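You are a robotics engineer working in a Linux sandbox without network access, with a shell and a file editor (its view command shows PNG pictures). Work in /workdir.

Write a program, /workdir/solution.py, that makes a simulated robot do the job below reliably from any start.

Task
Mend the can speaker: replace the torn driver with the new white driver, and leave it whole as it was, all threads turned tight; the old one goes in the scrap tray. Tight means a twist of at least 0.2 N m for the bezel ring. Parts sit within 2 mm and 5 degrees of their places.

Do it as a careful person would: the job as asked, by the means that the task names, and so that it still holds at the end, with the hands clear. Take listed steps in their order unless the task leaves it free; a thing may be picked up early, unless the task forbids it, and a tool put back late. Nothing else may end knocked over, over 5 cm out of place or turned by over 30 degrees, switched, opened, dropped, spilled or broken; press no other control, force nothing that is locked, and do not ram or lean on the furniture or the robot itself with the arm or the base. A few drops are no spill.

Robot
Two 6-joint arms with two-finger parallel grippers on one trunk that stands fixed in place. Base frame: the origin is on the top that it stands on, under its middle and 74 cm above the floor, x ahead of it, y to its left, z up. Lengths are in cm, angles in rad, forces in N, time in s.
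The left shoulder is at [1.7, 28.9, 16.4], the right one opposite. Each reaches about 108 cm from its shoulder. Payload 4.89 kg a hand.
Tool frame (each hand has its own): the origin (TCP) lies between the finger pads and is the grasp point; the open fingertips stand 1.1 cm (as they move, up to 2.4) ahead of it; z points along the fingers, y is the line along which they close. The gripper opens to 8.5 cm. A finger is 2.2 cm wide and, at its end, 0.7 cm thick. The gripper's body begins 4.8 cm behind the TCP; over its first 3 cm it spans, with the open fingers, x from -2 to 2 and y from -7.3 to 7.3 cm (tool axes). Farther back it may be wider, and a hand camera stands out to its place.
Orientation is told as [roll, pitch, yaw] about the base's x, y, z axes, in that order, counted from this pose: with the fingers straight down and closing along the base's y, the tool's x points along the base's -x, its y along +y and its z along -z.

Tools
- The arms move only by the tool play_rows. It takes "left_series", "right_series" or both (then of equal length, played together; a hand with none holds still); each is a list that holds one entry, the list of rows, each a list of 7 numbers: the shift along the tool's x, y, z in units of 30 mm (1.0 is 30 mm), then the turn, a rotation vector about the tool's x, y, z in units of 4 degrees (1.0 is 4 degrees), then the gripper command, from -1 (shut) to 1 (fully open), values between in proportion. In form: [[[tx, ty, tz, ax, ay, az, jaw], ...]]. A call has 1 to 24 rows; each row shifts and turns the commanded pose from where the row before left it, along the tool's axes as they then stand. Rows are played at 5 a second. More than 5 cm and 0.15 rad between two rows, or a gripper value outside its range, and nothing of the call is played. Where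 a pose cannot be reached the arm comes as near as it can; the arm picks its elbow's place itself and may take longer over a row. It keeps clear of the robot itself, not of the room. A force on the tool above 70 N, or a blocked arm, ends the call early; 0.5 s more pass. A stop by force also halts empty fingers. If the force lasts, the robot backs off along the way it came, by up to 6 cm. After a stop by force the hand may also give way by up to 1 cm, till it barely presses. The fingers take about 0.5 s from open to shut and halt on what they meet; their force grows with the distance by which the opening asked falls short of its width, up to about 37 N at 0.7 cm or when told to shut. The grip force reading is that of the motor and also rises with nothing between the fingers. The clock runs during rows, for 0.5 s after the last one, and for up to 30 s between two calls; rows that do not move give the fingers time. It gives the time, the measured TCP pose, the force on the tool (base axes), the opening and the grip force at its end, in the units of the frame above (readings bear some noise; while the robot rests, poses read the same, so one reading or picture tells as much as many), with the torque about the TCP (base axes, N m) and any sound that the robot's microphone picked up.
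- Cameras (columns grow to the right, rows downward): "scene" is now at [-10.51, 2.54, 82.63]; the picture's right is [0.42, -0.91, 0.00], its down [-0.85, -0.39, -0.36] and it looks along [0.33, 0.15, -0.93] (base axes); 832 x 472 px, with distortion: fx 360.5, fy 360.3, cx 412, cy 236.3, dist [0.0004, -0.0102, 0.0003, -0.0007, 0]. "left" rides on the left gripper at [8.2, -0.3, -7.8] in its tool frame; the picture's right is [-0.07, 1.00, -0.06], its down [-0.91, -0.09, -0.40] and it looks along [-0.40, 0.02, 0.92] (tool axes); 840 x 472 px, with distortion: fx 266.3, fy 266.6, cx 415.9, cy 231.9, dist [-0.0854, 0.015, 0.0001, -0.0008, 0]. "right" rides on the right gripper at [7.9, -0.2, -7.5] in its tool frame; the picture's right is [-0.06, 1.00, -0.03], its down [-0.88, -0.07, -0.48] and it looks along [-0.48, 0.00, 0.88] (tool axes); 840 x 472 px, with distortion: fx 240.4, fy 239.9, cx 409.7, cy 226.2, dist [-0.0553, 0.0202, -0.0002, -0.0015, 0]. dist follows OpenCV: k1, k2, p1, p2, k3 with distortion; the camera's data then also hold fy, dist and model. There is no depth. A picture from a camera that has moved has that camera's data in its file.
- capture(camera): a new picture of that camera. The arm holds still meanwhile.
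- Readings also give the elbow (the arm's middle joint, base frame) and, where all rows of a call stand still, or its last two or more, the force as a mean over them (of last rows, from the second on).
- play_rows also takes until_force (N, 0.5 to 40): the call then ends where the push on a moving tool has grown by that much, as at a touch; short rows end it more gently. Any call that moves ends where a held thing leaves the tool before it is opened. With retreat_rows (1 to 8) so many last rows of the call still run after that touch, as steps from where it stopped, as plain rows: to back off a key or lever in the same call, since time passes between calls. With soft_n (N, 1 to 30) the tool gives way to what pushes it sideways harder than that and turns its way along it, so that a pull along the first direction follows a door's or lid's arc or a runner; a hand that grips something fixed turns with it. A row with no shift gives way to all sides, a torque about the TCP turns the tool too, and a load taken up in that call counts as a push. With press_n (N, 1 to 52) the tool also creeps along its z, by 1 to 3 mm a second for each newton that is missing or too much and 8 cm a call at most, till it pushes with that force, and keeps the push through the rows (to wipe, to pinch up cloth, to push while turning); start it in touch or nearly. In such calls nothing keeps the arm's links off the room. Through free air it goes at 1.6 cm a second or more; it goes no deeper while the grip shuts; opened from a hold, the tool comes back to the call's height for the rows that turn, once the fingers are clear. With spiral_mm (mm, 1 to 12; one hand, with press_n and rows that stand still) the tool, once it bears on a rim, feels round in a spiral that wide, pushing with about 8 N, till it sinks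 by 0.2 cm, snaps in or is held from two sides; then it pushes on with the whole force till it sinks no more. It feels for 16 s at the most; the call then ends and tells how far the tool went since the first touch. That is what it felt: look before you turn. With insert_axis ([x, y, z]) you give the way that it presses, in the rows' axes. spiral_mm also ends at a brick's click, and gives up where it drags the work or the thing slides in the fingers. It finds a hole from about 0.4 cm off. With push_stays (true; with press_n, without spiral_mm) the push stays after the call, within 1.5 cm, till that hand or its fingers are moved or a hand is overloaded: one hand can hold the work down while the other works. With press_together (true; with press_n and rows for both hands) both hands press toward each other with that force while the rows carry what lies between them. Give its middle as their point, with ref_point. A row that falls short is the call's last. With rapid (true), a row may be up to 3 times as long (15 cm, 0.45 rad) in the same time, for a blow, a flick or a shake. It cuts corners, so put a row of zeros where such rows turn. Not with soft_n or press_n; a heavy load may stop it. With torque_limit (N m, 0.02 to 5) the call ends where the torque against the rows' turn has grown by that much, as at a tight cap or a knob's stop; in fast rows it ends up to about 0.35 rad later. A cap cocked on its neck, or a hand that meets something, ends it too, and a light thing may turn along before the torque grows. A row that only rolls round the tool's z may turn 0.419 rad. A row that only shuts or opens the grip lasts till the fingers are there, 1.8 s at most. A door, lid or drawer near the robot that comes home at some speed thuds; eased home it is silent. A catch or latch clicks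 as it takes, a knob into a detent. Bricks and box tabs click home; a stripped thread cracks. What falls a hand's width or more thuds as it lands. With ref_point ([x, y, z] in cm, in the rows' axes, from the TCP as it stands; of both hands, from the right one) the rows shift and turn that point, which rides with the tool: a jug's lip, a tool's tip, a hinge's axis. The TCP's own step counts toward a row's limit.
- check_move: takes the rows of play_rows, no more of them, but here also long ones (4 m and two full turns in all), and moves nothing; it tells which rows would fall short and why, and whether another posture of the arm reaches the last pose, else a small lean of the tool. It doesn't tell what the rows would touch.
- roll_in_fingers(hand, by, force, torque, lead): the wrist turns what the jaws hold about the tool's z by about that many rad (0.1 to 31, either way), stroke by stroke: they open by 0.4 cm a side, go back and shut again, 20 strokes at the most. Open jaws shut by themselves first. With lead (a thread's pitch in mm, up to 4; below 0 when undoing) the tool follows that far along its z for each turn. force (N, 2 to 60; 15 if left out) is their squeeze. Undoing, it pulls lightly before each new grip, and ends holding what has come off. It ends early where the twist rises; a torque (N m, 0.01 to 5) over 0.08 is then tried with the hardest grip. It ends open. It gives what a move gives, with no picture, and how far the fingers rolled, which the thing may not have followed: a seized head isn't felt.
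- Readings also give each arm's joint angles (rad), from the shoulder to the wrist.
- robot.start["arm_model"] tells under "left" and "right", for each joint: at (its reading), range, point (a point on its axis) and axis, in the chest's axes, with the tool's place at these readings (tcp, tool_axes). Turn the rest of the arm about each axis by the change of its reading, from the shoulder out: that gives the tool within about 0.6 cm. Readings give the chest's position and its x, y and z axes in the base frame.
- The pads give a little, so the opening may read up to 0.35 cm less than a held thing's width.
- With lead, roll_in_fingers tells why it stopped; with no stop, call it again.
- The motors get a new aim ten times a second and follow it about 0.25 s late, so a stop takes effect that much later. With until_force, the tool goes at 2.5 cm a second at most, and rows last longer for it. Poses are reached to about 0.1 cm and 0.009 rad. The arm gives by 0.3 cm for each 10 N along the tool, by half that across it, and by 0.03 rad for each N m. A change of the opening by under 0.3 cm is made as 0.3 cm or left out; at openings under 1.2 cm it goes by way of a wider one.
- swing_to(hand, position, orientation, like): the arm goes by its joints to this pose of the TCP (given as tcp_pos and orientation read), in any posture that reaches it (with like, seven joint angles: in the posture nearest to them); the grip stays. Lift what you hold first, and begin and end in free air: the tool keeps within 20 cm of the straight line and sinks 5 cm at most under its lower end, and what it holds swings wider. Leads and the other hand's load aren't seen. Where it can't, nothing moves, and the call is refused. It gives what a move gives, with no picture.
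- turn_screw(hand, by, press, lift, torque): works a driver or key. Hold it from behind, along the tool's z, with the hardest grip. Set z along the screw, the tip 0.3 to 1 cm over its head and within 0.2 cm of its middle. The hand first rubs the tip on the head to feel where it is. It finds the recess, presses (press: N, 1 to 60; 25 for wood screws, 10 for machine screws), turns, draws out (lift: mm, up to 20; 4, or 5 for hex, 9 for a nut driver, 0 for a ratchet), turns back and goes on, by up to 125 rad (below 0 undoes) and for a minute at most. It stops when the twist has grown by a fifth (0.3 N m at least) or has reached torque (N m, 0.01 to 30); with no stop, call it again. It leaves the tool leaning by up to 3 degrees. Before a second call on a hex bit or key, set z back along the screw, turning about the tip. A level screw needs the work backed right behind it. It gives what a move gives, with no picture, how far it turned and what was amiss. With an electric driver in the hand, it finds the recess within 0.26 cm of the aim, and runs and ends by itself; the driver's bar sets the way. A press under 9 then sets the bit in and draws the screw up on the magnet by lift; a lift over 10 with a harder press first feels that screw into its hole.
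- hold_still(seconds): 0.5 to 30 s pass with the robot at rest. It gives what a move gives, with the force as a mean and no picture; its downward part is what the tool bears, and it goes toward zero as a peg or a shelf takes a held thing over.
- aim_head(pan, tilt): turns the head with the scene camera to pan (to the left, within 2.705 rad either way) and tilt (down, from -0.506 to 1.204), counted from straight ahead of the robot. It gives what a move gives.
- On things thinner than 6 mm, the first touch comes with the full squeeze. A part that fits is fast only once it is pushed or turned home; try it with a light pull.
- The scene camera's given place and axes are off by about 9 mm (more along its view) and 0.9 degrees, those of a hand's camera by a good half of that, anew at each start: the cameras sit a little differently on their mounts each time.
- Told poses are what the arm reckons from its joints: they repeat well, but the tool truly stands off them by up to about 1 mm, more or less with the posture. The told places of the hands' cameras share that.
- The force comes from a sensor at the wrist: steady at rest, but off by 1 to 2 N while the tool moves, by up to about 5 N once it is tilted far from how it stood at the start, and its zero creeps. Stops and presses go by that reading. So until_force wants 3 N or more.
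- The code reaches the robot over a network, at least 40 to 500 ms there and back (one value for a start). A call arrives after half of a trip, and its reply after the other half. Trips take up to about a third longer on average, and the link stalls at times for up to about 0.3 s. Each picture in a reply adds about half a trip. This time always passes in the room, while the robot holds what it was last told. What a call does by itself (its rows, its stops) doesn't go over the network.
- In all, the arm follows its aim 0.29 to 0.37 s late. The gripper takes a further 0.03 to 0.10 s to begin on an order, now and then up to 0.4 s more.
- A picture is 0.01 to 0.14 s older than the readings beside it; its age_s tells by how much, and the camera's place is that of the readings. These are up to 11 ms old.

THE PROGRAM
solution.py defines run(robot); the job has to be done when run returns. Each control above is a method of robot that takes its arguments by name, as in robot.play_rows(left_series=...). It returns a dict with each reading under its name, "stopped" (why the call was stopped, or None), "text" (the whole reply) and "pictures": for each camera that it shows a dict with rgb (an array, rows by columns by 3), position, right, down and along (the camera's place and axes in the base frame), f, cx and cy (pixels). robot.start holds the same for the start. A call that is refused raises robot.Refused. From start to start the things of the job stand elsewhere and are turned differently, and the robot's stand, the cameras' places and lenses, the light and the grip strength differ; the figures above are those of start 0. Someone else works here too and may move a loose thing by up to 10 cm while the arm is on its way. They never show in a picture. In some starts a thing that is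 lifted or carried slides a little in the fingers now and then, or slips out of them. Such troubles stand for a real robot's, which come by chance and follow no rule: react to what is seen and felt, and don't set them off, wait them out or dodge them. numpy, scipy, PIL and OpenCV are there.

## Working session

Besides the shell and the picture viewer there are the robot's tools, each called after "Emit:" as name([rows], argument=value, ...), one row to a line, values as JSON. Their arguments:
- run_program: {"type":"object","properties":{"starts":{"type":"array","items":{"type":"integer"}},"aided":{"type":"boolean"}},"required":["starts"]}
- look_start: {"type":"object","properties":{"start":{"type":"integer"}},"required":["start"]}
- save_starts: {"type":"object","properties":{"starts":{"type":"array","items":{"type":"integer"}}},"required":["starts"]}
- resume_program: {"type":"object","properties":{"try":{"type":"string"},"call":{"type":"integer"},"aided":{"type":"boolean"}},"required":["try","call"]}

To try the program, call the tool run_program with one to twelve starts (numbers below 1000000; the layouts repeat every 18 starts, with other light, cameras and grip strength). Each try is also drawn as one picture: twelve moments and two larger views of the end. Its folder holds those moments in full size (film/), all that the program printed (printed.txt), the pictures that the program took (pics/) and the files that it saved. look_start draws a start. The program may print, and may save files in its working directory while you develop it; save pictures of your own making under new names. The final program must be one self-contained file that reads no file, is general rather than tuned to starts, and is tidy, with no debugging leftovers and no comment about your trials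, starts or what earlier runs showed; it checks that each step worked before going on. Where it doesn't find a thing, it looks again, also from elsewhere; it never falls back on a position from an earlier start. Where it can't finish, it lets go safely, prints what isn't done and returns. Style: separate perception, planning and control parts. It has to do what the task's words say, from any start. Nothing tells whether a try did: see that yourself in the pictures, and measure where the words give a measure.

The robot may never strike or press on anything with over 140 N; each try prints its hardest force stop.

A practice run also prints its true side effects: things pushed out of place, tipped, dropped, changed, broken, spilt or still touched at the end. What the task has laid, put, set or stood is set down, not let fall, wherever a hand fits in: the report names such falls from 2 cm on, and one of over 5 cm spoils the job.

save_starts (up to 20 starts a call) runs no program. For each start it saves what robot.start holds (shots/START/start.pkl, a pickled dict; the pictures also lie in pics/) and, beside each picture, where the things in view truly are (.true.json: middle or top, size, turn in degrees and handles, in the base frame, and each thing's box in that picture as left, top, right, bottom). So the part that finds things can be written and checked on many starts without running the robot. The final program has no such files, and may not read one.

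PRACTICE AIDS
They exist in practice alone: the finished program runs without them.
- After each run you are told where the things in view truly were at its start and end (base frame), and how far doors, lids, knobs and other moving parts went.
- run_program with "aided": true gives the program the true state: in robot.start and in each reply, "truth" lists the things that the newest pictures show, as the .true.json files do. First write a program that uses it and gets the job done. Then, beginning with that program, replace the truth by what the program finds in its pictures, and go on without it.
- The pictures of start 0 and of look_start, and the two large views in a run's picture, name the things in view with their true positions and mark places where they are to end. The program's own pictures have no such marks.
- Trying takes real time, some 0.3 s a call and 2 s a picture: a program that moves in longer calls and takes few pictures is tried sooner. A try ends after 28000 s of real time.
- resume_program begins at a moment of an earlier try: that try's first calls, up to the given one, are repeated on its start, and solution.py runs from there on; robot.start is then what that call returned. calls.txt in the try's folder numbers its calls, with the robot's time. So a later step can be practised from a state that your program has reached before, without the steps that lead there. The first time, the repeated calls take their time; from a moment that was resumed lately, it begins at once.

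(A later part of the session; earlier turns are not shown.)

```bash
cd /workdir && ls src tmp runs && cat src/0_head.py src/1_robot.py src/2_things.py
```

```text
runs:
002_start1
003_start0
004_start0
005_start10
006_start10
007_start10
008_start10
009_start10
010_start10
012_start10
013_start10
014_start0
014_start1
014_start2
014_start3
014_start4
014_start5
014_start6
014_start7
014_start8
015_start10
015_start11
015_start12
015_start13
015_start14
015_start15
015_start16
015_start17
015_start9

src:
0_head.py
1_robot.py
2_things.py
3_see.py
4_plan.py
4b_grasp.py
5_control.py
dev_survey.py

tmp:
a.png
b.png
data.py
feas.py
found.pkl
load.py
t.py
t2.py
tab.py
vis.py
worlds.pkl
"""Mend the can speaker: swap its torn driver for the white one.

Lengths are in cm, angles in rad, forces in N and torques in N m.  A hand's pose is the array
[x, y, z, yaw, tilt] of its TCP: the fingers always close along a level line, and a positive tilt
leans the hand toward the yaw direction with its camera on the upper side.
"""
from dataclasses import dataclass, field, replace

import cv2
import numpy as np
from scipy.optimize import least_squares
from scipy.spatial import ConvexHull
from scipy.spatial.transform import Rotation

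SIDES = ("left", "right")
OTHER = {"left": "right", "right": "left"}
UP = np.array([0.0, 0.0, 1.0])
DEG = np.pi / 180


class Failure(Exception):
    """A step did not work."""


# ======================================================================================
# Model of the robot
# ======================================================================================

FULL_OPENING = 8.5
FINGERS_DOWN = np.diag([-1.0, 1.0, -1.0])
MIRROR = {"left": np.array([1.0, 1.0, 1.0]), "right": np.array([1.0, -1.0, 1.0])}
SHOULDER = np.array([6.0, 42.0, 16.4])
UPPER_ARM, FOREARM, WRIST_OFFSET, WRIST_LINK, HAND_LENGTH = 42.5, 39.2, 13.4, 10.0, 24.2
JOINT_RANGE = np.array([[-2.8, 2.8], [-1.5, 1.8], [0.3, 2.8], [-1.0, 4.6], [0.3, 2.8], [-2.95, 2.95]])
LINK_RADII = (7.0, 7.0, 7.5, 6.5, 5.3, 5.0, 5.0, 4.6)
LINK_BALLS = (3, 3, 9, 4, 10, 4, 4, 4)
LINK_OF_BALL = np.repeat(np.arange(len(LINK_BALLS)), LINK_BALLS)


def dot(a, b):
    return np.sum(a * b, axis=-1)


def heading(angle):
    """Level unit vectors that point along the given angles."""
    return np.stack([np.cos(angle), np.sin(angle), np.zeros_like(angle, dtype=float)], axis=-1)


def tool_axes(poses):
    """The tool's x, y and z axes as columns, for one pose or many."""
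    return Rotation.from_euler("ZY", np.asarray(poses)[..., 3:5]).as_matrix() @ FINGERS_DOWN


def shifted(poses, shift):
    return poses + np.asarray(shift) @ np.eye(3, 5)


def fingertip_reach(opening):
    """How far the fingertips stand ahead of the TCP; they swing on an arc as the jaws move."""
    swing = 0.6556 - (FULL_OPENING - opening) / 11.43
    return 1.1 + 5.45 * (np.sqrt(1 - swing ** 2) - 0.755)


def joint_angles(side, poses):
    """Elbow-up inverse kinematics; NaN where a pose is out of reach."""
    axes = tool_axes(poses)
    x, z = axes[:, :, 0] * MIRROR[side], axes[:, :, 2] * MIRROR[side]
    wrist = poses[:, :3] * MIRROR[side] - HAND_LENGTH * z - SHOULDER
    with np.errstate(invalid="ignore"):
        pan = np.arctan2(wrist[:, 1], wrist[:, 0])
        pan += np.arcsin(WRIST_OFFSET / np.hypot(wrist[:, 0], wrist[:, 1]))
        ahead = heading(pan)
        pitch = np.arctan2(-dot(z, ahead), -z[:, 2])
        link = np.cos(pitch)[:, None] * ahead - np.sin(pitch)[:, None] * UP
        end = wrist - WRIST_LINK * link
        out, high = dot(end, ahead), end[:, 2]
        elbow = np.arccos((out ** 2 + high ** 2 - UPPER_ARM ** 2 - FOREARM ** 2) / (2 * UPPER_ARM * FOREARM))
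        lift = np.arctan2(out, high) - np.arctan2(FOREARM * np.sin(elbow), UPPER_ARM + FOREARM * np.cos(elbow))
        bend = np.arccos(-dot(z, np.cross(UP, ahead)))
        roll = np.arctan2(dot(x, np.cross(z, link)), -dot(x, link))
    return np.c_[-pan, lift, elbow, lift + elbow - pitch, bend, roll]


def unwound(side, poses):
    """The same poses with the yaw counted as the wrist winds, so that they can be blended."""
    joints = np.nan_to_num(joint_angles(side, poses))
    wound = (joints[:, 5] - joints[:, 0]) * MIRROR[side][1]
    result = poses.copy()
    result[:, 3] += 2 * np.pi * np.round((wound - poses[:, 3]) / (2 * np.pi))
    return result


def hand_balls(opening):
    """Balls [x, y, z, radius] in the tool frame that cover the gripper and its camera."""
    tip, half = fingertip_reach(opening), opening / 2
    one_side = [[x, half + 0.7, tip - back, 0.7] for back in (0.7, 1.65, 2.6, 3.6) for x in (-0.5, 0.5)]
    one_side += [[0, half + 0.7, tip - 5, 1.5], [0, half + 2.1, tip - 5.4, 1.5],
                 [0, half / 2 + 3.7, tip / 2 - 7, 1.5], [0, half / 7 + 5, tip - 9.9, 1.5],
                 [0, half / 3 + 1.3, -6.4, 2.1], [0, 2.6, -8.8, 2.3],
                 [-4.3, 0.8, -9, 1.45], [-4.3, 0.8, -11, 1.45]]
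    middle = [[0, 0, -6.6, 2.1], [0, 0, -10.6, 3.8], [0, 0, -13, 3.9], [8.5, -0.2, -9, 1.9], [5.8, 0, -10.3, 1.2]]
    return np.vstack([one_side, np.array(one_side) * [1, -1, 1, 1], middle])


def arm_balls(side, poses, carried):
    """Centres (pose, ball, xyz) and radii of balls that cover an arm and the balls it carries."""
    joints = joint_angles(side, poses)
    axes = tool_axes(poses)
    ahead = heading(-joints[:, 0])
    inward = np.cross(ahead, UP)

    def pitched(angle):
        return np.sin(angle)[:, None] * ahead + np.cos(angle)[:, None] * UP

    upper = pitched(joints[:, 1])
    fore = pitched(joints[:, 1] + joints[:, 2])
    link = pitched(joints[:, 1] + joints[:, 2] - joints[:, 3] + np.pi / 2)
    along = axes[:, :, 2] * MIRROR[side]
    shoulder = np.broadcast_to(SHOULDER, ahead.shape)
    elbow = shoulder + 0.7 * inward + UPPER_ARM * upper
    wrist1 = elbow + FOREARM * fore
    wrist2 = wrist1 + 12.7 * inward
    wrist3 = wrist2 + WRIST_LINK * link
    links = [(shoulder - 12 * UP, shoulder + UP),
             (shoulder + 5 * inward, shoulder + 15 * inward),
             (shoulder + 15 * inward - 2.5 * upper, shoulder + 15 * inward + UPPER_ARM * upper),
             (elbow + inward, elbow + 12 * inward),
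             (elbow + 3 * fore, wrist1 - 2 * fore),
             (wrist1 - 2 * inward, wrist2 - 3 * inward),
             (wrist2 - 2 * link, wrist3 - 2 * link),
             (wrist3 - 2 * along, wrist3 + 8 * along)]
    centres = [np.linspace(a, b, count, axis=1) * MIRROR[side] for (a, b), count in zip(links, LINK_BALLS)]
    centres.append(poses[:, None, :3] + carried[:, :3] @ axes.transpose(0, 2, 1))
    return np.concatenate(centres, axis=1), np.r_[np.repeat(LINK_RADII, LINK_BALLS), carried[:, 3]]


@dataclass
class Hand:
    """A hand's pose and opening, with balls in its tool frame that cover what it holds."""
    pose: np.ndarray
    opening: float = FULL_OPENING
    load: np.ndarray = field(default_factory=lambda: np.zeros((0, 4)))

    def balls(self):
        return np.vstack([hand_balls(self.opening), self.load])


def outside(excess):
    """Signed distance from a solid, given the excess over its half size along each axis."""
    return np.linalg.norm(np.maximum(excess, 0), axis=-1) + np.minimum(excess.max(axis=-1), 0)


@dataclass
class Box:
    centre: np.ndarray
    half: np.ndarray
    axes: np.ndarray = field(default_factory=lambda: np.eye(3))

    def distance(self, points):
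        return outside(np.abs((points - self.centre) @ self.axes) - self.half)


@dataclass
class Cylinder:
    foot: np.ndarray
    radius: float
    height: float
    axis: np.ndarray = field(default_factory=UP.copy)

    def distance(self, points):
        along = (points - self.foot) @ self.axis
        across = np.linalg.norm(points - self.foot - along[..., None] * self.axis, axis=-1)
        return outside(np.stack([across - self.radius, np.abs(along - self.height / 2) - self.height / 2], -1))


MAST = (Cylinder(np.array([0, 0, -1.0]), 6.5, 2.0),
        Cylinder(np.zeros(3), 5.7, 8.0),
        Box(np.array([-2.0, 0, 9.2]), np.array([10.2, 2.8, 1.5])),
        Cylinder(np.array([0, 0, 10.0]), 2.5, 75.0, np.array([-0.21, 0, 0.978])))


# ======================================================================================
# Models of the things.  A thing's place is the array [x, y, z, yaw, scale] of its foot.
# ======================================================================================

@dataclass(frozen=True)
class Rim:
    """A circular edge with more of a colour cue inside than outside (less, if weight < 0).

    It shows at the height `near` where the wall faces the camera and at `far` elsewhere;
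    NaN stands for a side on which it does not show.
    """
    radius: float
    near: float
    far: float
    cue: str
    weight: float = 1.0


@dataclass(frozen=True, eq=False)
class Round:
    """An upright round part, at scale 1."""
    name: str
    radius: float
    height: float
    rims: tuple
    seat: float = 0.0          # height of its foot in the whole speaker
    grip_height: float = 0.0   # where the pads press on it
    tip_height: float = 0.0    # how far down the fingertips may reach

    def edges(self, places, eye, count):
        outward = heading(np.linspace(0, 2 * np.pi, count, endpoint=False))
        foot, scale = places[:, None, :3], places[:, None, 4:]
        facing = ((eye - places[:, :3]) @ outward.T)[..., None] / scale
        for rim in self.rims:
            height = np.where(facing > rim.radius, rim.near, rim.far)
            yield foot + scale * (rim.radius * outward + height * UP), outward, rim.cue, rim.weight

    def solid(self, place):
        return Cylinder(place[:3], self.radius * place[4], self.height * place[4])


@dataclass(frozen=True, eq=False)
class Panel:
    """A rectangular face whose middle is at the given height; it may lean up toward its yaw."""
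    name: str
    length: float
    width: float
    height: float
    cue: str
    lean: float = 0.0
    spots: tuple = ()          # round prints on it: (along, across, radius, cue)

    @property
    def radius(self):
        return np.hypot(self.length, self.width) / 2

    def axes(self, yaw):
        along = np.cos(self.lean) * heading(yaw) + np.sin(self.lean) * UP
        return along, heading(yaw + np.pi / 2)

    def edges(self, places, eye, count):
        along, across = self.axes(places[:, None, 3])
        foot, scale = places[:, None, :3], places[:, None, 4:]
        spread = np.linspace(-0.42, 0.42, count // 4)[:, None]
        for outward, depth, side in ((along, self.length, across * self.width), (across, self.width, along * self.length)):
            for sign in (-1, 1):
                points = foot + scale * (self.height * UP + sign * outward * depth / 2 + spread * side)
                yield points, sign * outward, self.cue, 1.0
        angles = np.linspace(0, 2 * np.pi, count // 4, endpoint=False)[:, None]
        outward = np.cos(angles) * along + np.sin(angles) * across
        for up, aside, radius, cue in self.spots:
            yield foot + scale * (self.height * UP + up * along + aside * across + radius * outward), outward, cue, 1.0

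    def solid(self, place):
        along, across = self.axes(place[3])
        normal = np.cross(along, across)
        half = np.array([self.length, self.width, 2 * self.height]) * place[4] / 2
        return Box(place[:3] + half[2] * (UP - normal), half, np.c_[along, across, normal])


def driver(name, cue):
    return Round(name, 2.18, 2.6, (Rim(1.79, 2.6, 2.6, cue, -1.0),), seat=3.9, grip_height=2.3, tip_height=1.95)


WHITE_DRIVER = driver("white driver", "white")
TORN_DRIVER = driver("torn driver", "orange")
BRASS_DRIVER = driver("brass driver", "yellow")
GRILLE = Round("grille", 2.39, 1.3, seat=6.2, grip_height=0.5, tip_height=0.15, rims=(
    Rim(1.55, 1.3, 1.3, "mesh"), Rim(2.39, 0.8, 0.8, "white"), Rim(1.9, 1.3, 1.3, "white", 0.2)))
RING = Round("bezel ring", 2.79, 2.4, seat=5.1, grip_height=1.6, tip_height=0.3, rims=(
    Rim(2.74, 0.0, 2.4, "orange"), Rim(1.93, 2.4, np.nan, "orange", -1.0)))
CAN = Round("can", 2.75, 5.7, grip_height=2.7, tip_height=1.2, rims=(Rim(2.75, 0.0, np.nan, "teal"),))
CAN_NECK = Rim(2.42, 5.05, np.nan, "teal", -1.0)
RING_LIP = Rim(1.93, np.nan, 7.5, "orange", -1.0)
TRAY = Panel("scrap tray", 12.4, 9.5, 1.9, "yellow")
TRAY_FLOOR = 0.4
BOARD = Panel("spares board", 17.0, 17.0, 0.9, "light")
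LEAFLET = Panel("leaflet", 28.6, 40.5, 12.8, "white", lean=60 * DEG, spots=(
    (-8.2, -13.4, 4.9, "orange"), (-6.7, 12.8, 2.0, "orange"), (-10.0, -0.5, 2.9, "teal"),
    (3.2, 13.2, 3.8, "teal"), (1.8, -0.2, 2.3, "teal"), (1.6, -13.2, 2.2, "teal")))


def can_with(parts):
    """The can with the given parts stacked on it, as one shape."""
    rims = (*CAN.rims, RING_LIP if RING in parts else CAN_NECK)
    if not parts:
        return replace(CAN, rims=rims)
    top = parts[-1]
    raised = (replace(rim, near=rim.near + top.seat, far=rim.far + top.seat) for rim in top.rims)
    return replace(CAN, height=top.seat + top.height, rims=(*rims, *raised))


@dataclass
class World:
    """What is known about the things."""
    table: float = 0.0
    scale: float = 1.03
    front_edge: np.ndarray = None
    places: dict = field(default_factory=dict)
    stack: list = field(default_factory=lambda: [TORN_DRIVER, GRILLE, RING])

    def shape(self, thing):
        return can_with(self.stack) if thing is CAN else thing

    def seat(self, part):
        return shifted(self.places[CAN], part.seat * self.scale * UP)

    def place(self, thing):
        return self.seat(thing) if thing in self.stack else self.places[thing]

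    def solids(self, without=()):
        return [self.shape(thing).solid(place) for thing, place in self.places.items() if thing not in without]

    def support(self, place, among=(CAN, TRAY, BOARD)):
        """The thing that a foot at this place stands on, or None for the table."""
        for thing in among:
            if thing in self.places:
                point = np.r_[place[:2], self.places[thing][2] + 0.3]
                if thing.solid(self.places[thing]).distance(point) < 0:
                    return thing
        return None

    def standing(self, spot):
        """The place of a part that stands at this spot, on the table or on what lies there."""
        rise = {None: 0.0, TRAY: TRAY_FLOOR, BOARD: BOARD.height}[self.support(spot, (TRAY, BOARD))]
        return np.array([spot[0], spot[1], self.table + rise, 0.0, self.scale])

    def moved(self, thing, place):
        return replace(self, places={**self.places, thing: place})
```

```bash
cd /workdir && cat src/3_see.py
```

```text
# ======================================================================================
# Perception
# ======================================================================================

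LIKELY = 0.4
CERTAIN = {"leaflet": 0.25}


def colour_cues(rgb):
    """Maps that rise by about one or more across the edge of a thing of that colour."""
    red, green, blue = cv2.split(np.log(rgb + 8))
    light = (red + green + blue) / 3
    grain = np.abs(light - cv2.GaussianBlur(light, (0, 0), 1.5))
    redness = np.log(np.maximum(rgb[..., 0] - rgb[..., 1], 0) + 10)
    return {"orange": np.minimum(red - green, green - blue) / 0.5 + redness,
            "teal": (np.minimum(green, blue) - red) / 0.4,
            "yellow": (green - blue - np.abs(red - green)) / 0.4,
            "light": light / 0.4,
            "white": (2 * blue - light) / 0.5,
            "mesh": cv2.GaussianBlur(grain, (0, 0), 2.0) / 0.04}


class View:
    """A picture with its camera; `fix` is the mount's error as a turn and a shift in camera axes."""

    def __init__(self, picture, fix=np.zeros(6)):
        self.lens = picture
        self.rgb = cv2.GaussianBlur(np.asarray(picture["rgb"], np.float32), (0, 0), 0.6)
        self.cues = colour_cues(self.rgb)
        told_axes = np.array([picture["right"], picture["down"], picture["along"]], float).T
        self.axes = told_axes @ Rotation.from_rotvec(fix[:3]).as_matrix()
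        self.eye = np.array(picture["position"], float) + told_axes @ fix[3:]

    def project(self, points):
        x, y, depth = np.moveaxis(((points - self.eye) @ self.axes).astype(np.float32), -1, 0)
        depth = np.where(depth > 0.35 * np.hypot(x, y), depth, np.float32(np.nan))
        x, y = x / depth, y / depth
        k1, k2, p1, p2, k3 = map(float, self.lens.get("dist", np.zeros(5)))
        r2 = x * x + y * y
        stretch = 1 + r2 * (k1 + r2 * (k2 + r2 * k3)) + 2 * (p1 * y + p2 * x)
        return (self.lens["cx"] + self.lens["f"] * (x * stretch + p2 * r2),
                self.lens["cy"] + self.lens.get("fy", self.lens["f"]) * (y * stretch + p1 * r2))

    def sample(self, image, points):
        """The image's values at the points; NaN where they are out of the picture."""
        columns, rows = (np.nan_to_num(pixels, nan=-9).astype(np.float32) for pixels in self.project(points))
        return cv2.remap(image, columns, rows, cv2.INTER_LINEAR, borderValue=(np.nan,) * 3)

    def likeness(self, shape, places, reach):
        """For each place, how well the colours on both sides of the shape's edges agree: up to 1."""
        total = weights = 0
        for points, outward, cue, weight in shape.edges(places, self.eye, 32):
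            inner, outer = (self.sample(self.cues[cue], points + step * outward) for step in (-reach, reach))
            total += weight * np.nan_to_num(np.tanh(inner - outer)).mean(axis=1)
            weights += abs(weight) * np.isfinite(points[..., 2]).mean(axis=1)
        return total / np.maximum(weights, 1e-6)


def lattice(spread, step):
    """All combinations of whole steps within plus or minus the spread."""
    counts = np.floor(np.asarray(spread) / step + 1e-6)
    axes = [np.arange(-count, count + 1) for count in counts]
    return np.stack(np.meshgrid(*axes, indexing="ij"), axis=-1).reshape(-1, len(counts)) * step


def scan(view, shape, guess, spread, reach):
    """Likeness of the shape on a lattice of places round the guess."""
    step = reach * np.array([1, 1, 1, 1 / shape.radius, 0.5 / shape.radius])
    places = guess + lattice(spread, step)
    chunks = np.array_split(places, 1 + len(places) // 1000)
    return places, np.concatenate([view.likeness(shape, chunk, reach) for chunk in chunks])


def peaks(places, scores, count):
    """The best few places that lie well apart."""
    for _ in range(count):
        best = places[np.argmax(scores)]
        yield best
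        scores = np.where(np.linalg.norm(places[:, :2] - best[:2], axis=1) < 3, -np.inf, scores)


def match(view, shape, guess, spread, reach):
    places, scores = scan(view, shape, guess, spread, reach)
    return places[np.argmax(scores)], scores.max()


def edge_offsets(view, shape, place, window):
    """Points of the shape's sharp edges, their outward directions and how far out each edge shows."""
    steps = np.linspace(-window, window, 41)
    pixel = 0.7 * np.linalg.norm(place[:3] + shape.height * UP - view.eye) / view.lens["f"]
    found = []
    for points, outward, cue, weight in shape.edges(place[None], view.eye, 120):
        if cue == "mesh":
            continue
        inner, outer = (points[0][:, None] + (steps + side)[:, None] * outward[:, None] for side in (-pixel, pixel))
        change = np.linalg.norm(view.sample(view.rgb, inner) - view.sample(view.rgb, outer), axis=-1)
        agrees = np.tanh(3 * weight * (view.sample(view.cues[cue], inner) - view.sample(view.cues[cue], outer)))
        strength = np.nan_to_num(change * (1 + agrees))
        best = strength.argmax(axis=1)
        clear = (strength.max(axis=1) > 12) & (best > 0) & (best < len(steps) - 1)
        found.append((points[0][clear], outward[clear], steps[best[clear]]))
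    return [np.concatenate(column) for column in zip(*found)]


def pinpoint(view, shape, place, free_height=False):
    """Fits a round shape to the sharp edges near it; also tells how many edge points agree."""
    for window in (0.3, 0.18, 0.12):
        points, outward, offsets = edge_offsets(view, shape, place, window)
        rays = points - view.eye
        slopes = np.c_[outward[:, :2], -free_height * dot(outward, rays) / rays[:, 2]]
        shift = np.zeros(3)
        for tolerance in np.geomspace(window, 0.025, 8):
            weights = 1 / (1 + ((offsets - slopes @ shift) / tolerance) ** 2)
            shift = np.linalg.solve(slopes.T * weights @ slopes + 0.01 * np.eye(3), slopes.T * weights @ offsets)
        place = shifted(place, shift)
    return place, np.sum(np.abs(offsets - slopes @ shift) < 0.05)


def look(view, shape, place, spread=1.0, free_height=False):
    """The shape's exact place if it shows near the given one, else None."""
    if isinstance(shape, Panel):
        place, score = match(view, shape, place, [spread, spread, 0, 0.1, 0], 0.3)
        return place if score > LIKELY else None
    place, score = match(view, shape, place, [spread, spread, spread * free_height, 0, 0], 0.16)
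    return pinpoint(view, shape, place, free_height)[0] if score > LIKELY else None


def find(views, shape, guess, spread, taken=()):
    """Searches an area, except where solids stand, and blends the views that show the shape."""
    flat = isinstance(shape, Panel)
    coarse, fine = (1.2, 0.45) if flat else (0.3, 0.2)
    nearby = [2.4, 2.4, 0, flat * 1.4 / shape.radius, 0.07]
    best_score, best_fits = CERTAIN[shape.name] if shape.name in CERTAIN else 0.6, None
    for view in views:
        places, scores = scan(view, shape, guess, spread, coarse)
        for solid in taken:
            scores[solid.distance(places[:, :3] + UP) < 1.0] = -1
        for place in peaks(places, scores, 1 if flat else 3):
            fits = [match(other, shape, place, nearby, fine) for other in views]
            if max(score for _, score in fits) > best_score:
                best_score, best_fits = max(score for _, score in fits), fits
    if best_fits is None:
        return None
    return np.mean([place for place, score in best_fits if score > 0.75 * best_score], axis=0)


def find_leaflet(view, table):
    """The leaflet stands facing the work, either beyond it or behind the mast."""
    for x, yaw in ((38.0, 0.0), (-20.0, np.pi)):
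        place = find([view], LEAFLET, np.array([x, 0, table, yaw, 1]), [15, 25, 0, 0.6, 0])
        if place is not None:
            return place
    return None


def find_front_edge(views, world):
    """The table's front edge as [x at y = 0, slope]: the clearest line beyond all that stands on it."""
    lines = np.array([35.0, 0.0]) + lattice([25, 0.4], np.array([0.5, 0.02]))
    for thing, place in world.places.items():
        lines = lines[lines @ [1, place[1]] > min(place[0] + 0.6 * thing.radius, 55)]
    ys = np.linspace(-35, 35, 60)
    points = np.stack(np.broadcast_arrays(lines[:, :1] + lines[:, 1:] * ys, ys, world.table), axis=-1)
    contrast = 0
    for view in views:
        before, beyond = (np.log(view.sample(view.rgb, points + [step, 0, 0]) + 8) for step in (-1.5, 1.5))
        change = np.nan_to_num(before - beyond)
        tint = change - 0.75 * change.mean(axis=-1, keepdims=True)
        contrast += np.linalg.norm(np.median(tint, axis=1), axis=-1)
    return lines[np.argmax(contrast)]


def find_on_table(views, world, thing):
    """Searches the whole table for a thing."""
    shape = world.shape(thing)
    if isinstance(shape, Panel):
        return find(views, shape, np.array([15, 0, world.table, 0, 1]), [24, 45, 0, np.pi / 2, 0])
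    taken = [*MAST, *world.solids(without=(thing, TRAY, BOARD))]
    place = find(views, shape, np.array([15, 0, world.table + 0.3, 0, world.scale]), [24, 45, 0, 0, 0], taken)
    return None if place is None else world.standing(place)


def solve_mount(sightings, top, scale):
    """A hand camera's mount error, with the speaker's top and scale, from sightings of that top.

    A sighting is the camera's told place and axes and the top as seen in these axes at scale 1.
    """
    def misfit(unknown):
        turn, shift = Rotation.from_rotvec(unknown[:3]).as_matrix(), unknown[3:6]
        terms = [unknown[:3] / 0.008, shift / 0.5, [(unknown[8] - top[2]) / 2, (unknown[9] - scale) / 0.1]]
        for eye, axes, seen in sightings:
            error = ((unknown[6:9] - eye) @ axes - shift) @ turn - unknown[9] * seen
            depth_error = seen * (error @ seen) / (seen @ seen)
            terms.append((error - 0.75 * depth_error) / (0.002 * np.linalg.norm(seen)))
        return np.concatenate(terms)

    result = least_squares(misfit, np.r_[np.zeros(6), top, scale], loss="soft_l1").x
    return result[:6], result[6:9], result[9]
```

```bash
cd /workdir && cat src/4_plan.py src/4b_grasp.py src/5_control.py src/dev_survey.py; cat tmp/load.py tmp/t.py tmp/t2.py
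```

```text
# ======================================================================================
# Planning
# ======================================================================================

ROOM = Box(np.array([9.0, 0.0, 50.0]), np.array([41.0, 56.0, 100.0]))
REST = {side: np.array([30.0, 16.0 * MIRROR[side][1], 36.0, 0.0, 0.5]) for side in SIDES}
TRAVEL_GAP, GRASP_GAP = 1.5, 0.55
YAWS = np.arange(-180, 180, 10) * DEG
PART_TILTS = np.array([0, 12, -12, 24, -24, 35]) * DEG
CAN_TILTS = np.array([62, 52, 40]) * DEG
TURNING_TILT = -20 * DEG


@dataclass
class Space:
    """What one hand has to keep clear of."""
    side: str
    table: float
    solids: list
    other: Hand

    def gaps(self, poses, hand):
        """Clearance of the arm from each obstacle (columns) at each pose (rows)."""
        poses = np.atleast_2d(poses)
        joints = joint_angles(self.side, poses)
        valid = np.all((joints > JOINT_RANGE[:, 0]) & (joints < JOINT_RANGE[:, 1]), axis=1)
        result = np.full((len(poses), len(self.solids) + len(MAST) + 4), -np.inf)
        others = arm_balls(OTHER[self.side], self.other.pose[None], self.other.balls())
        for rows in np.array_split(np.flatnonzero(valid), 1 + len(poses) // 200):
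            if len(rows) == 0:
                continue
            centres, radii = arm_balls(self.side, poses[rows], hand.balls())
            columns = [solid.distance(centres) for solid in (*self.solids, *MAST)]
            columns += [-ROOM.distance(centres), ball_distance(centres, *others)]
            columns = [column - radii for column in columns]
            moving = slice(LINK_BALLS[0], None)
            columns.append(centres[:, :, 2] - radii - self.table)
            columns = [column[:, moving].min(axis=1) for column in columns]
            result[rows] = np.stack([*columns, self_gap(centres, radii)], axis=1)
        return result

    def gap(self, poses, hand):
        return self.gaps(poses, hand).min(axis=1)


def ball_distance(points, centres, radii):
    """Distance of points (pose, point, xyz) from the nearest of the balls (pose, ball, xyz)."""
    squared = dot(points, points)[:, :, None] + dot(centres, centres)[:, None, :]
    squared = squared - 2 * points @ centres.transpose(0, 2, 1)
    return (np.sqrt(np.maximum(squared, 0)) - radii).min(axis=2)


def self_gap(centres, radii):
    """Clearance of wrist and hand from the links nearer to the base of the same arm."""
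    link = np.r_[LINK_OF_BALL, np.full(len(radii) - len(LINK_OF_BALL), len(LINK_BALLS))]
    pairs = ((link >= 5, link <= 2), (link == len(LINK_BALLS), link == 4))
    return np.min([(ball_distance(centres[:, far], centres[:, near], radii[near]) - radii[far]).min(axis=1)
                   for far, near in pairs], axis=0)


def pose_distance(a, b):
    return np.linalg.norm((np.asarray(a) - b) * [1, 1, 1, 14, 24], axis=-1)


class Router:
    """Finds a clear way of straight legs between two poses of one hand."""

    def __init__(self, space, hand, goal):
        self.space, self.hand = space, hand
        self.start, self.goal = unwound(space.side, np.array([hand.pose, goal]))
        self.needed = np.minimum(space.gaps([self.start, self.goal], hand).min(axis=0) - 0.1, TRAVEL_GAP)

    def is_clear(self, a, b):
        poses = np.linspace(a, b, 2 + int(pose_distance(a, b) / 0.8))
        jumps = np.abs(np.diff(joint_angles(self.space.side, poses), axis=0))
        return bool(np.all(jumps < 0.2)) and all(np.all(self.space.gaps(some, self.hand) > self.needed)
                                                 for some in (poses[::6], poses))

    def simple_ways(self):
        yield [self.start, self.goal]
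        for rise in (0, 2, 4, 7, 11, 16, 22):
            above = np.array([self.start, self.goal])
            above[:, 2] = above[:, 2].max() + rise
            yield [self.start, *above, self.goal]

    def searched_way(self):
        """Grows random trees from both ends until they meet."""
        random = np.random.default_rng(0)
        yaws = (self.start[3], self.goal[3])
        low, high = [2, -35, 8, min(yaws) - 1.5, -0.5], [42, 35, 45, max(yaws) + 1.5, 1.0]
        trees = [[[self.start]], [[self.goal]]]
        for turn in range(2500):
            aim, reached = random.uniform(low, high), []
            for tree, stride in ((trees[turn % 2], random.uniform(3, 20)), (trees[1 - turn % 2], np.inf)):
                branch = min(tree, key=lambda way: pose_distance(way[-1], aim))
                aim = branch[-1] + (aim - branch[-1]) * min(1, stride / pose_distance(branch[-1], aim))
                if not self.is_clear(branch[-1], aim):
                    break
                tree.append(branch + [aim])
                reached.append(aim)
            if len(reached) == 2:
                return trees[0][-1] + trees[1][-1][-2::-1]
        raise Failure(f"there is no clear way for the {self.space.side} hand")

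    def shortened(self, way):
        result, here = [way[0]], 0
        while here < len(way) - 1:
            here = next((to for to in range(len(way) - 1, here + 1, -1) if self.is_clear(way[here], way[to])), here + 1)
            result.append(way[here])
        return result

    def way(self):
        if not np.all(np.isfinite(self.needed)):
            raise Failure(f"a pose is out of the {self.space.side} arm's reach")
        for way in self.simple_ways():
            if all(self.is_clear(a, b) for a, b in zip(way, way[1:])):
                return way
        return self.shortened(self.searched_way())


def grasp_poses(part, place, yaws, tilt):
    """Poses in which the pads lie on the part and the fingertips stay above what is under it."""
    scale = place[4]
    room = (part.grip_height - part.tip_height) * scale - 1.1 * abs(np.sin(tilt))
    ahead = fingertip_reach(2 * part.radius * scale) - np.clip(room / np.cos(tilt), 0.35, 1.1)
    poses = np.stack(np.broadcast_arrays(*place[:3] + part.grip_height * scale * UP, yaws, tilt), axis=-1)
    return shifted(poses, -ahead * tool_axes(poses)[..., 2])


def approach(part, poses):
    """The way in to a grasp: a pose to look from, one just clear of the part, and the grasp."""
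    if part is CAN:
        back = -tool_axes(poses)[..., 2]
        return [shifted(poses, 8 * back), shifted(poses, 5 * back), poses]
    return [shifted(poses, 5.5 * UP + 2.5 * heading(poses[..., 3])), shifted(poses, 3.3 * UP), poses]


def clear_opening(part, scale):
    return 2 * part.radius * scale + 1.4


def load_balls(shape, place, pose):
    """Balls in the tool frame that cover a round thing held in the given pose."""
    ring = (shape.radius * place[4] - 0.7) * heading(np.arange(8) * np.pi / 4)
    points = np.vstack([ring + height * UP for height in (0.7, shape.height * place[4] - 0.7)])
    return np.c_[(place[:3] + points - pose[:3]) @ tool_axes(pose), np.full(len(points), 0.9)]


def grasp_costs(world, side, part, place, tilt):
    """How cramped the grasp is at each of YAWS, with the other arm at rest; inf where it is blocked."""
    space = Space(side, -np.inf, world.solids(without=(part, world.support(place))), Hand(REST[OTHER[side]]))
    hand = Hand(REST[side], clear_opening(part, world.scale))
    lookout, near, grasp = approach(part, grasp_poses(part, place, YAWS, tilt))
    gaps = space.gap(np.vstack([lookout, near, (near + grasp) / 2, grasp]), hand).reshape(4, -1).min(axis=0)
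    return np.where(gaps > GRASP_GAP, 1 / np.clip(gaps, GRASP_GAP, 2.5), np.inf)


@dataclass
class Carry:
    """How one hand takes a part and where it leaves it."""
    side: str
    tilt: float
    yaw_from: float
    yaw_to: float
    target: np.ndarray
    cost: float


def best_yaws(world, part, target, side, pose, tilt, held):
    """The carry with the best pair of yaws for one hand, tilt and target."""
    source = pose if held else world.place(part)
    wound_from, wound_to = (unwound(side, grasp_poses(part, np.r_[place[:3], 0, world.scale], YAWS, tilt))[:, 3]
                            for place in (source, target))
    cost_from = (0.5 if held else 0.15) * np.abs(wound_from - pose[3])
    if not held:
        cost_from += grasp_costs(world, side, part, source, tilt)
    turn = np.abs(wound_from[:, None] - wound_to)
    costs = cost_from[:, None] + grasp_costs(world, side, part, target, tilt)
    costs += np.where(turn < 0.01, 0, np.inf) if part is CAN else 0.3 * turn
    i, j = np.unravel_index(np.argmin(costs), costs.shape)
    return Carry(side, tilt, wound_from[i], wound_to[j], target, costs[i, j])


def plan_carry(world, part, targets, poses, held=False):
    """The easiest way to bring the part to one of the targets, which come in order of preference."""
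    best = None
    for rank, target in enumerate(targets):
        for side, pose in poses.items():
            for order, tilt in enumerate([pose[4]] if held else CAN_TILTS if part is CAN else PART_TILTS):
                handicap = 0.05 * rank + 0.9 * order + 0.015 * np.linalg.norm(pose[:3] - target[:3])
                if best is None or handicap + 0.4 < best.cost:
                    carry = best_yaws(world, part, target, side, pose, tilt, held)
                    carry.cost += handicap
                    if carry.cost < (np.inf if best is None else best.cost):
                        best = carry
    return best


def free_spots(world, part, near, gap):
    """Places on the bare table or well inside the board where the part can stand, nearest first."""
    points = np.array([17.0, 0.0, world.table + 0.3]) + lattice([16, 28, 0], np.array([2.0, 2.0, 1.0]))
    radius = part.radius * world.scale
    free = points[:, 0] + radius + 2.5 < world.front_edge[0] + world.front_edge[1] * points[:, 1]
    for solid in (*MAST, *world.solids(without=(part, BOARD))):
        free &= solid.distance(points) > radius + gap
    if BOARD in world.places:
        board = BOARD.solid(world.places[BOARD])
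        beyond = replace(board, half=board.half + 20 * UP).distance(points)
        free &= (beyond if part is CAN else np.abs(beyond)) > radius + 0.8
    order = np.argsort(np.linalg.norm(points[free, :2] - near[:2], axis=1))
    return [world.standing(point) for point in points[free][order]]


def tray_spots(world):
    tray = world.places[TRAY]
    return [world.standing(tray[:3] + along * heading(tray[3])) for along in (0, -1.2, 1.2, -2.4, 2.4)]


@dataclass
class Vise:
    """One hand holds the can from the side while the other turns the ring between two yaws."""
    holder: str
    tilt: float
    yaw: float
    low: float
    high: float
    cost: float


def longest_run(flags):
    """First and last index of the longest run of true flags."""
    bounds = np.flatnonzero(np.diff(np.r_[False, flags, False])).reshape(-1, 2)
    first, end = max(bounds, key=lambda run: run[1] - run[0], default=(0, 1))
    return [first, end - 1]


def plan_vise(world):
    options = []
    for holder in SIDES:
        for tilt in CAN_TILTS[:2]:
            costs = grasp_costs(world, holder, CAN, world.place(CAN), tilt)
            for yaw, cost in zip(YAWS[np.isfinite(costs)], costs[np.isfinite(costs)]):
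                hold = Hand(grasp_poses(CAN, world.place(CAN), yaw, tilt), 2 * CAN.radius * world.scale)
                space = Space(OTHER[holder], world.table, world.solids(without=(CAN,)), hold)
                poses = grasp_poses(RING, world.seat(RING), yaw + np.arange(-60, 61, 5) * DEG, TURNING_TILT)
                hand = Hand(poses[0], clear_opening(RING, world.scale))
                gaps = np.minimum(space.gap(poses, hand), space.gap(shifted(poses, 4.5 * UP), hand))
                low, high = poses[longest_run(gaps > GRASP_GAP), 3]
                if high - low > 39 * DEG:
                    options.append(Vise(holder, tilt, yaw, low, high, cost + 1 / (high - low)))
    return min(options, key=lambda vise: vise.cost, default=None)


# ======================================================================================
# Control
# ======================================================================================

class Rig:
    """The robot's motions, touch and cameras."""

    def __init__(self, robot):
        self.robot = robot
        self.readings = dict(robot.start)
        self.asked_opening = {side: min(self.opening(side), FULL_OPENING) for side in SIDES}

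    def frame(self, side):
        turn = Rotation.from_euler("xyz", self.readings[f"{side}_orientation"]).as_matrix()
        return np.array(self.readings[f"{side}_tcp_pos"], float), turn @ FINGERS_DOWN

    def pose(self, side):
        point, axes = self.frame(side)
        pose = np.r_[point, np.arctan2(-axes[0, 1], axes[1, 1]), np.arctan2(axes[2, 0], -axes[2, 2])]
        return unwound(side, pose[None])[0]

    def opening(self, side):
        return float(self.readings[f"{side}_gripper_width"])

    def force(self, side):
        return np.array(self.readings[f"{side}_force"], float)

    def twist(self, side):
        return float(self.readings[f"{side}_moment"][2])

    def picture(self, camera):
        return self.robot.capture(camera=camera)["pictures"][camera]

    def aim_head(self, pan, tilt):
        self.readings.update(self.robot.aim_head(pan=pan, tilt=tilt))

    def play(self, side, rows, **limits):
        """Plays the rows; tells why they were stopped, or None."""
        for some in np.array_split(np.array(rows), (len(rows) + 23) // 24):
            reply = self.robot.play_rows(**{f"{side}_series": [some.tolist()]}, **limits)
            self.readings.update(reply)
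            if reply["stopped"]:
                return reply["stopped"]
        return None

    def rows_through(self, side, poses):
        """One row for each pose, beginning where the hand is."""
        point, axes = self.frame(side)
        jaw = 2 * self.asked_opening[side] / FULL_OPENING - 1
        rows = []
        for pose, next_axes in zip(poses, tool_axes(poses)):
            turn = Rotation.from_matrix(axes.T @ next_axes).as_rotvec()
            rows.append([*(pose[:3] - point) @ axes / 3, *turn / (4 * DEG), jaw])
            point, axes = pose[:3], next_axes
        return rows

    def follow(self, side, way, step=3.0, **limits):
        """Goes along straight legs, by the given step a row, and pauses at their corners."""
        poses = []
        for a, b in zip(way, way[1:]):
            count = int(max(np.linalg.norm(b[:3] - a[:3]) / step, np.linalg.norm(b[3:] - a[3:]) / 0.13)) + 1
            poses += poses[-1:] + list(np.linspace(a, b, count + 1)[1:])
        return self.play(side, self.rows_through(side, poses), **limits)


import pickle
print=lambda *a,**k:None
def run(robot):
    rig=Rig(robot)
    print(robot.start['text'][-300:])
    rig.aim_head(0,1.2)
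    hands=lambda s:Hand(rig.pose(s))
    for s in SIDES:
        p=rig.pose(s); print(s,p.round(2),joint_angles(s,p[None]).round(2))
        g=p.copy(); g[2]=max(g[2],38)
        print(Space(s,0,[],hands(OTHER[s])).gaps([p,g],hands(s)).round(1))
        rig.follow(s,[p,g])
    order=sorted(SIDES,key=lambda s:-Space(s,0,[],hands(OTHER[s])).gap([30,16*MIRROR[s][1],36,0,.5],hands(s))[0])
    for s in order:
        g=np.array([30,16*MIRROR[s][1],36,0,.5])
        way=Router(Space(s,30,[],hands(OTHER[s])),hands(s),g).way()
        print(s,np.array(way).round(1),rig.follow(s,way,4),rig.pose(s).round(2))
    out={}
    for c in ('scene','left','right'):
        r=robot.capture(camera=c); out[c]=r['truth']
    pickle.dump((out,{k:v for k,v in rig.readings.items() if k!='pictures'}),open('truth.pkl','wb'))
import sys,time,glob; sys.path[:0]=['/workdir/tmp','/workdir']
from data import *
from mos import mos
from vis import overlay
for _f in sorted(glob.glob('/workdir/src/[0-9]*.py')): exec(compile(open(_f).read(),_f,'exec'))
np.set_printoptions(precision=2,suppress=True,linewidth=200)
BYNAME={t.name:t for t in (TRAY,BOARD,CAN,WHITE_DRIVER,BRASS_DRIVER,LEAFLET,RING,GRILLE,TORN_DRIVER)}
def world_of(k):
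    a,b,c,d=pickle.load(open('/workdir/tmp/worlds.pkl','rb'))[k%18]
    return World(a,b,c,{BYNAME[n]:p for n,p in d.items()})
exec(open('tmp/load.py').read())
Ws={}
for k in range(18):
    T=truth(k); V=[View(p) for c,p in survey(k).items()]
    t=time.time(); w=World()
    w.places[LEAFLET]=find_leaflet(V[0],0)
    s=''
    for th,n in ((TRAY,'scrap'),(BOARD,'spares board'),(CAN,'can speaker'),(WHITE_DRIVER,'white driver'),(BRASS_DRIVER,'full-range driver')):
        p=find_on_table(V[1:],w,th)
        if p is None: s+=' |None'; continue
        w.places[th]=p
        s+=' |%s'%((p[:2]-T[n].get('centre',T[n].get('top'))[:2]).round(1) if n in T else '@%s'%p[:2].round(0))
    w.front_edge=find_front_edge(V,w)
    print(k,s,w.places[WHITE_DRIVER][2],w.front_edge,'%.1f'%(time.time()-t))
    w.scale=T['bezel ring']['size'][0]/5.58; w.table=T['can speaker']['foot_top_z'][0]
    for th in w.places: w.places[th][2]=w.table
    w.places[CAN]=np.r_[T['can speaker']['centre'][:2],w.table,0,w.scale]
    w.places[WHITE_DRIVER]=np.r_[T['white driver']['centre'][:2],T['white driver']['foot_top_z'][0],0,w.scale]
    Ws[k]=(w.table,w.scale,w.front_edge,{t.name:p for t,p in w.places.items()})
pickle.dump(Ws,open('tmp/worlds.pkl','wb'))
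exec(open('tmp/load.py').read())
def sc(c): return 'None' if c is None else '%s t%d %d>%d c%.1f'%(c.side[0],round(c.tilt/DEG),round(c.yaw_from/DEG),round(c.yaw_to/DEG),c.cost)
def sv(v): return 'None' if v is None else '%s t%d y%d [%d %d] c%.1f'%(v.holder[0],round(v.tilt/DEG),round(v.yaw/DEG),round(v.low/DEG),round(v.high/DEG),v.cost)
for k in range(18):
    w=world_of(k); t=time.time()
    print(k,w.places[CAN][:2],'vise',sv(plan_vise(w)),'| torn',sc(plan_carry(replace(w,stack=[TORN_DRIVER]),TORN_DRIVER,tray_spots(w),REST)),'| white',sc(plan_carry(replace(w,stack=[]),WHITE_DRIVER,[w.seat(WHITE_DRIVER)],REST)),'%.1f'%(time.time()-t))
```

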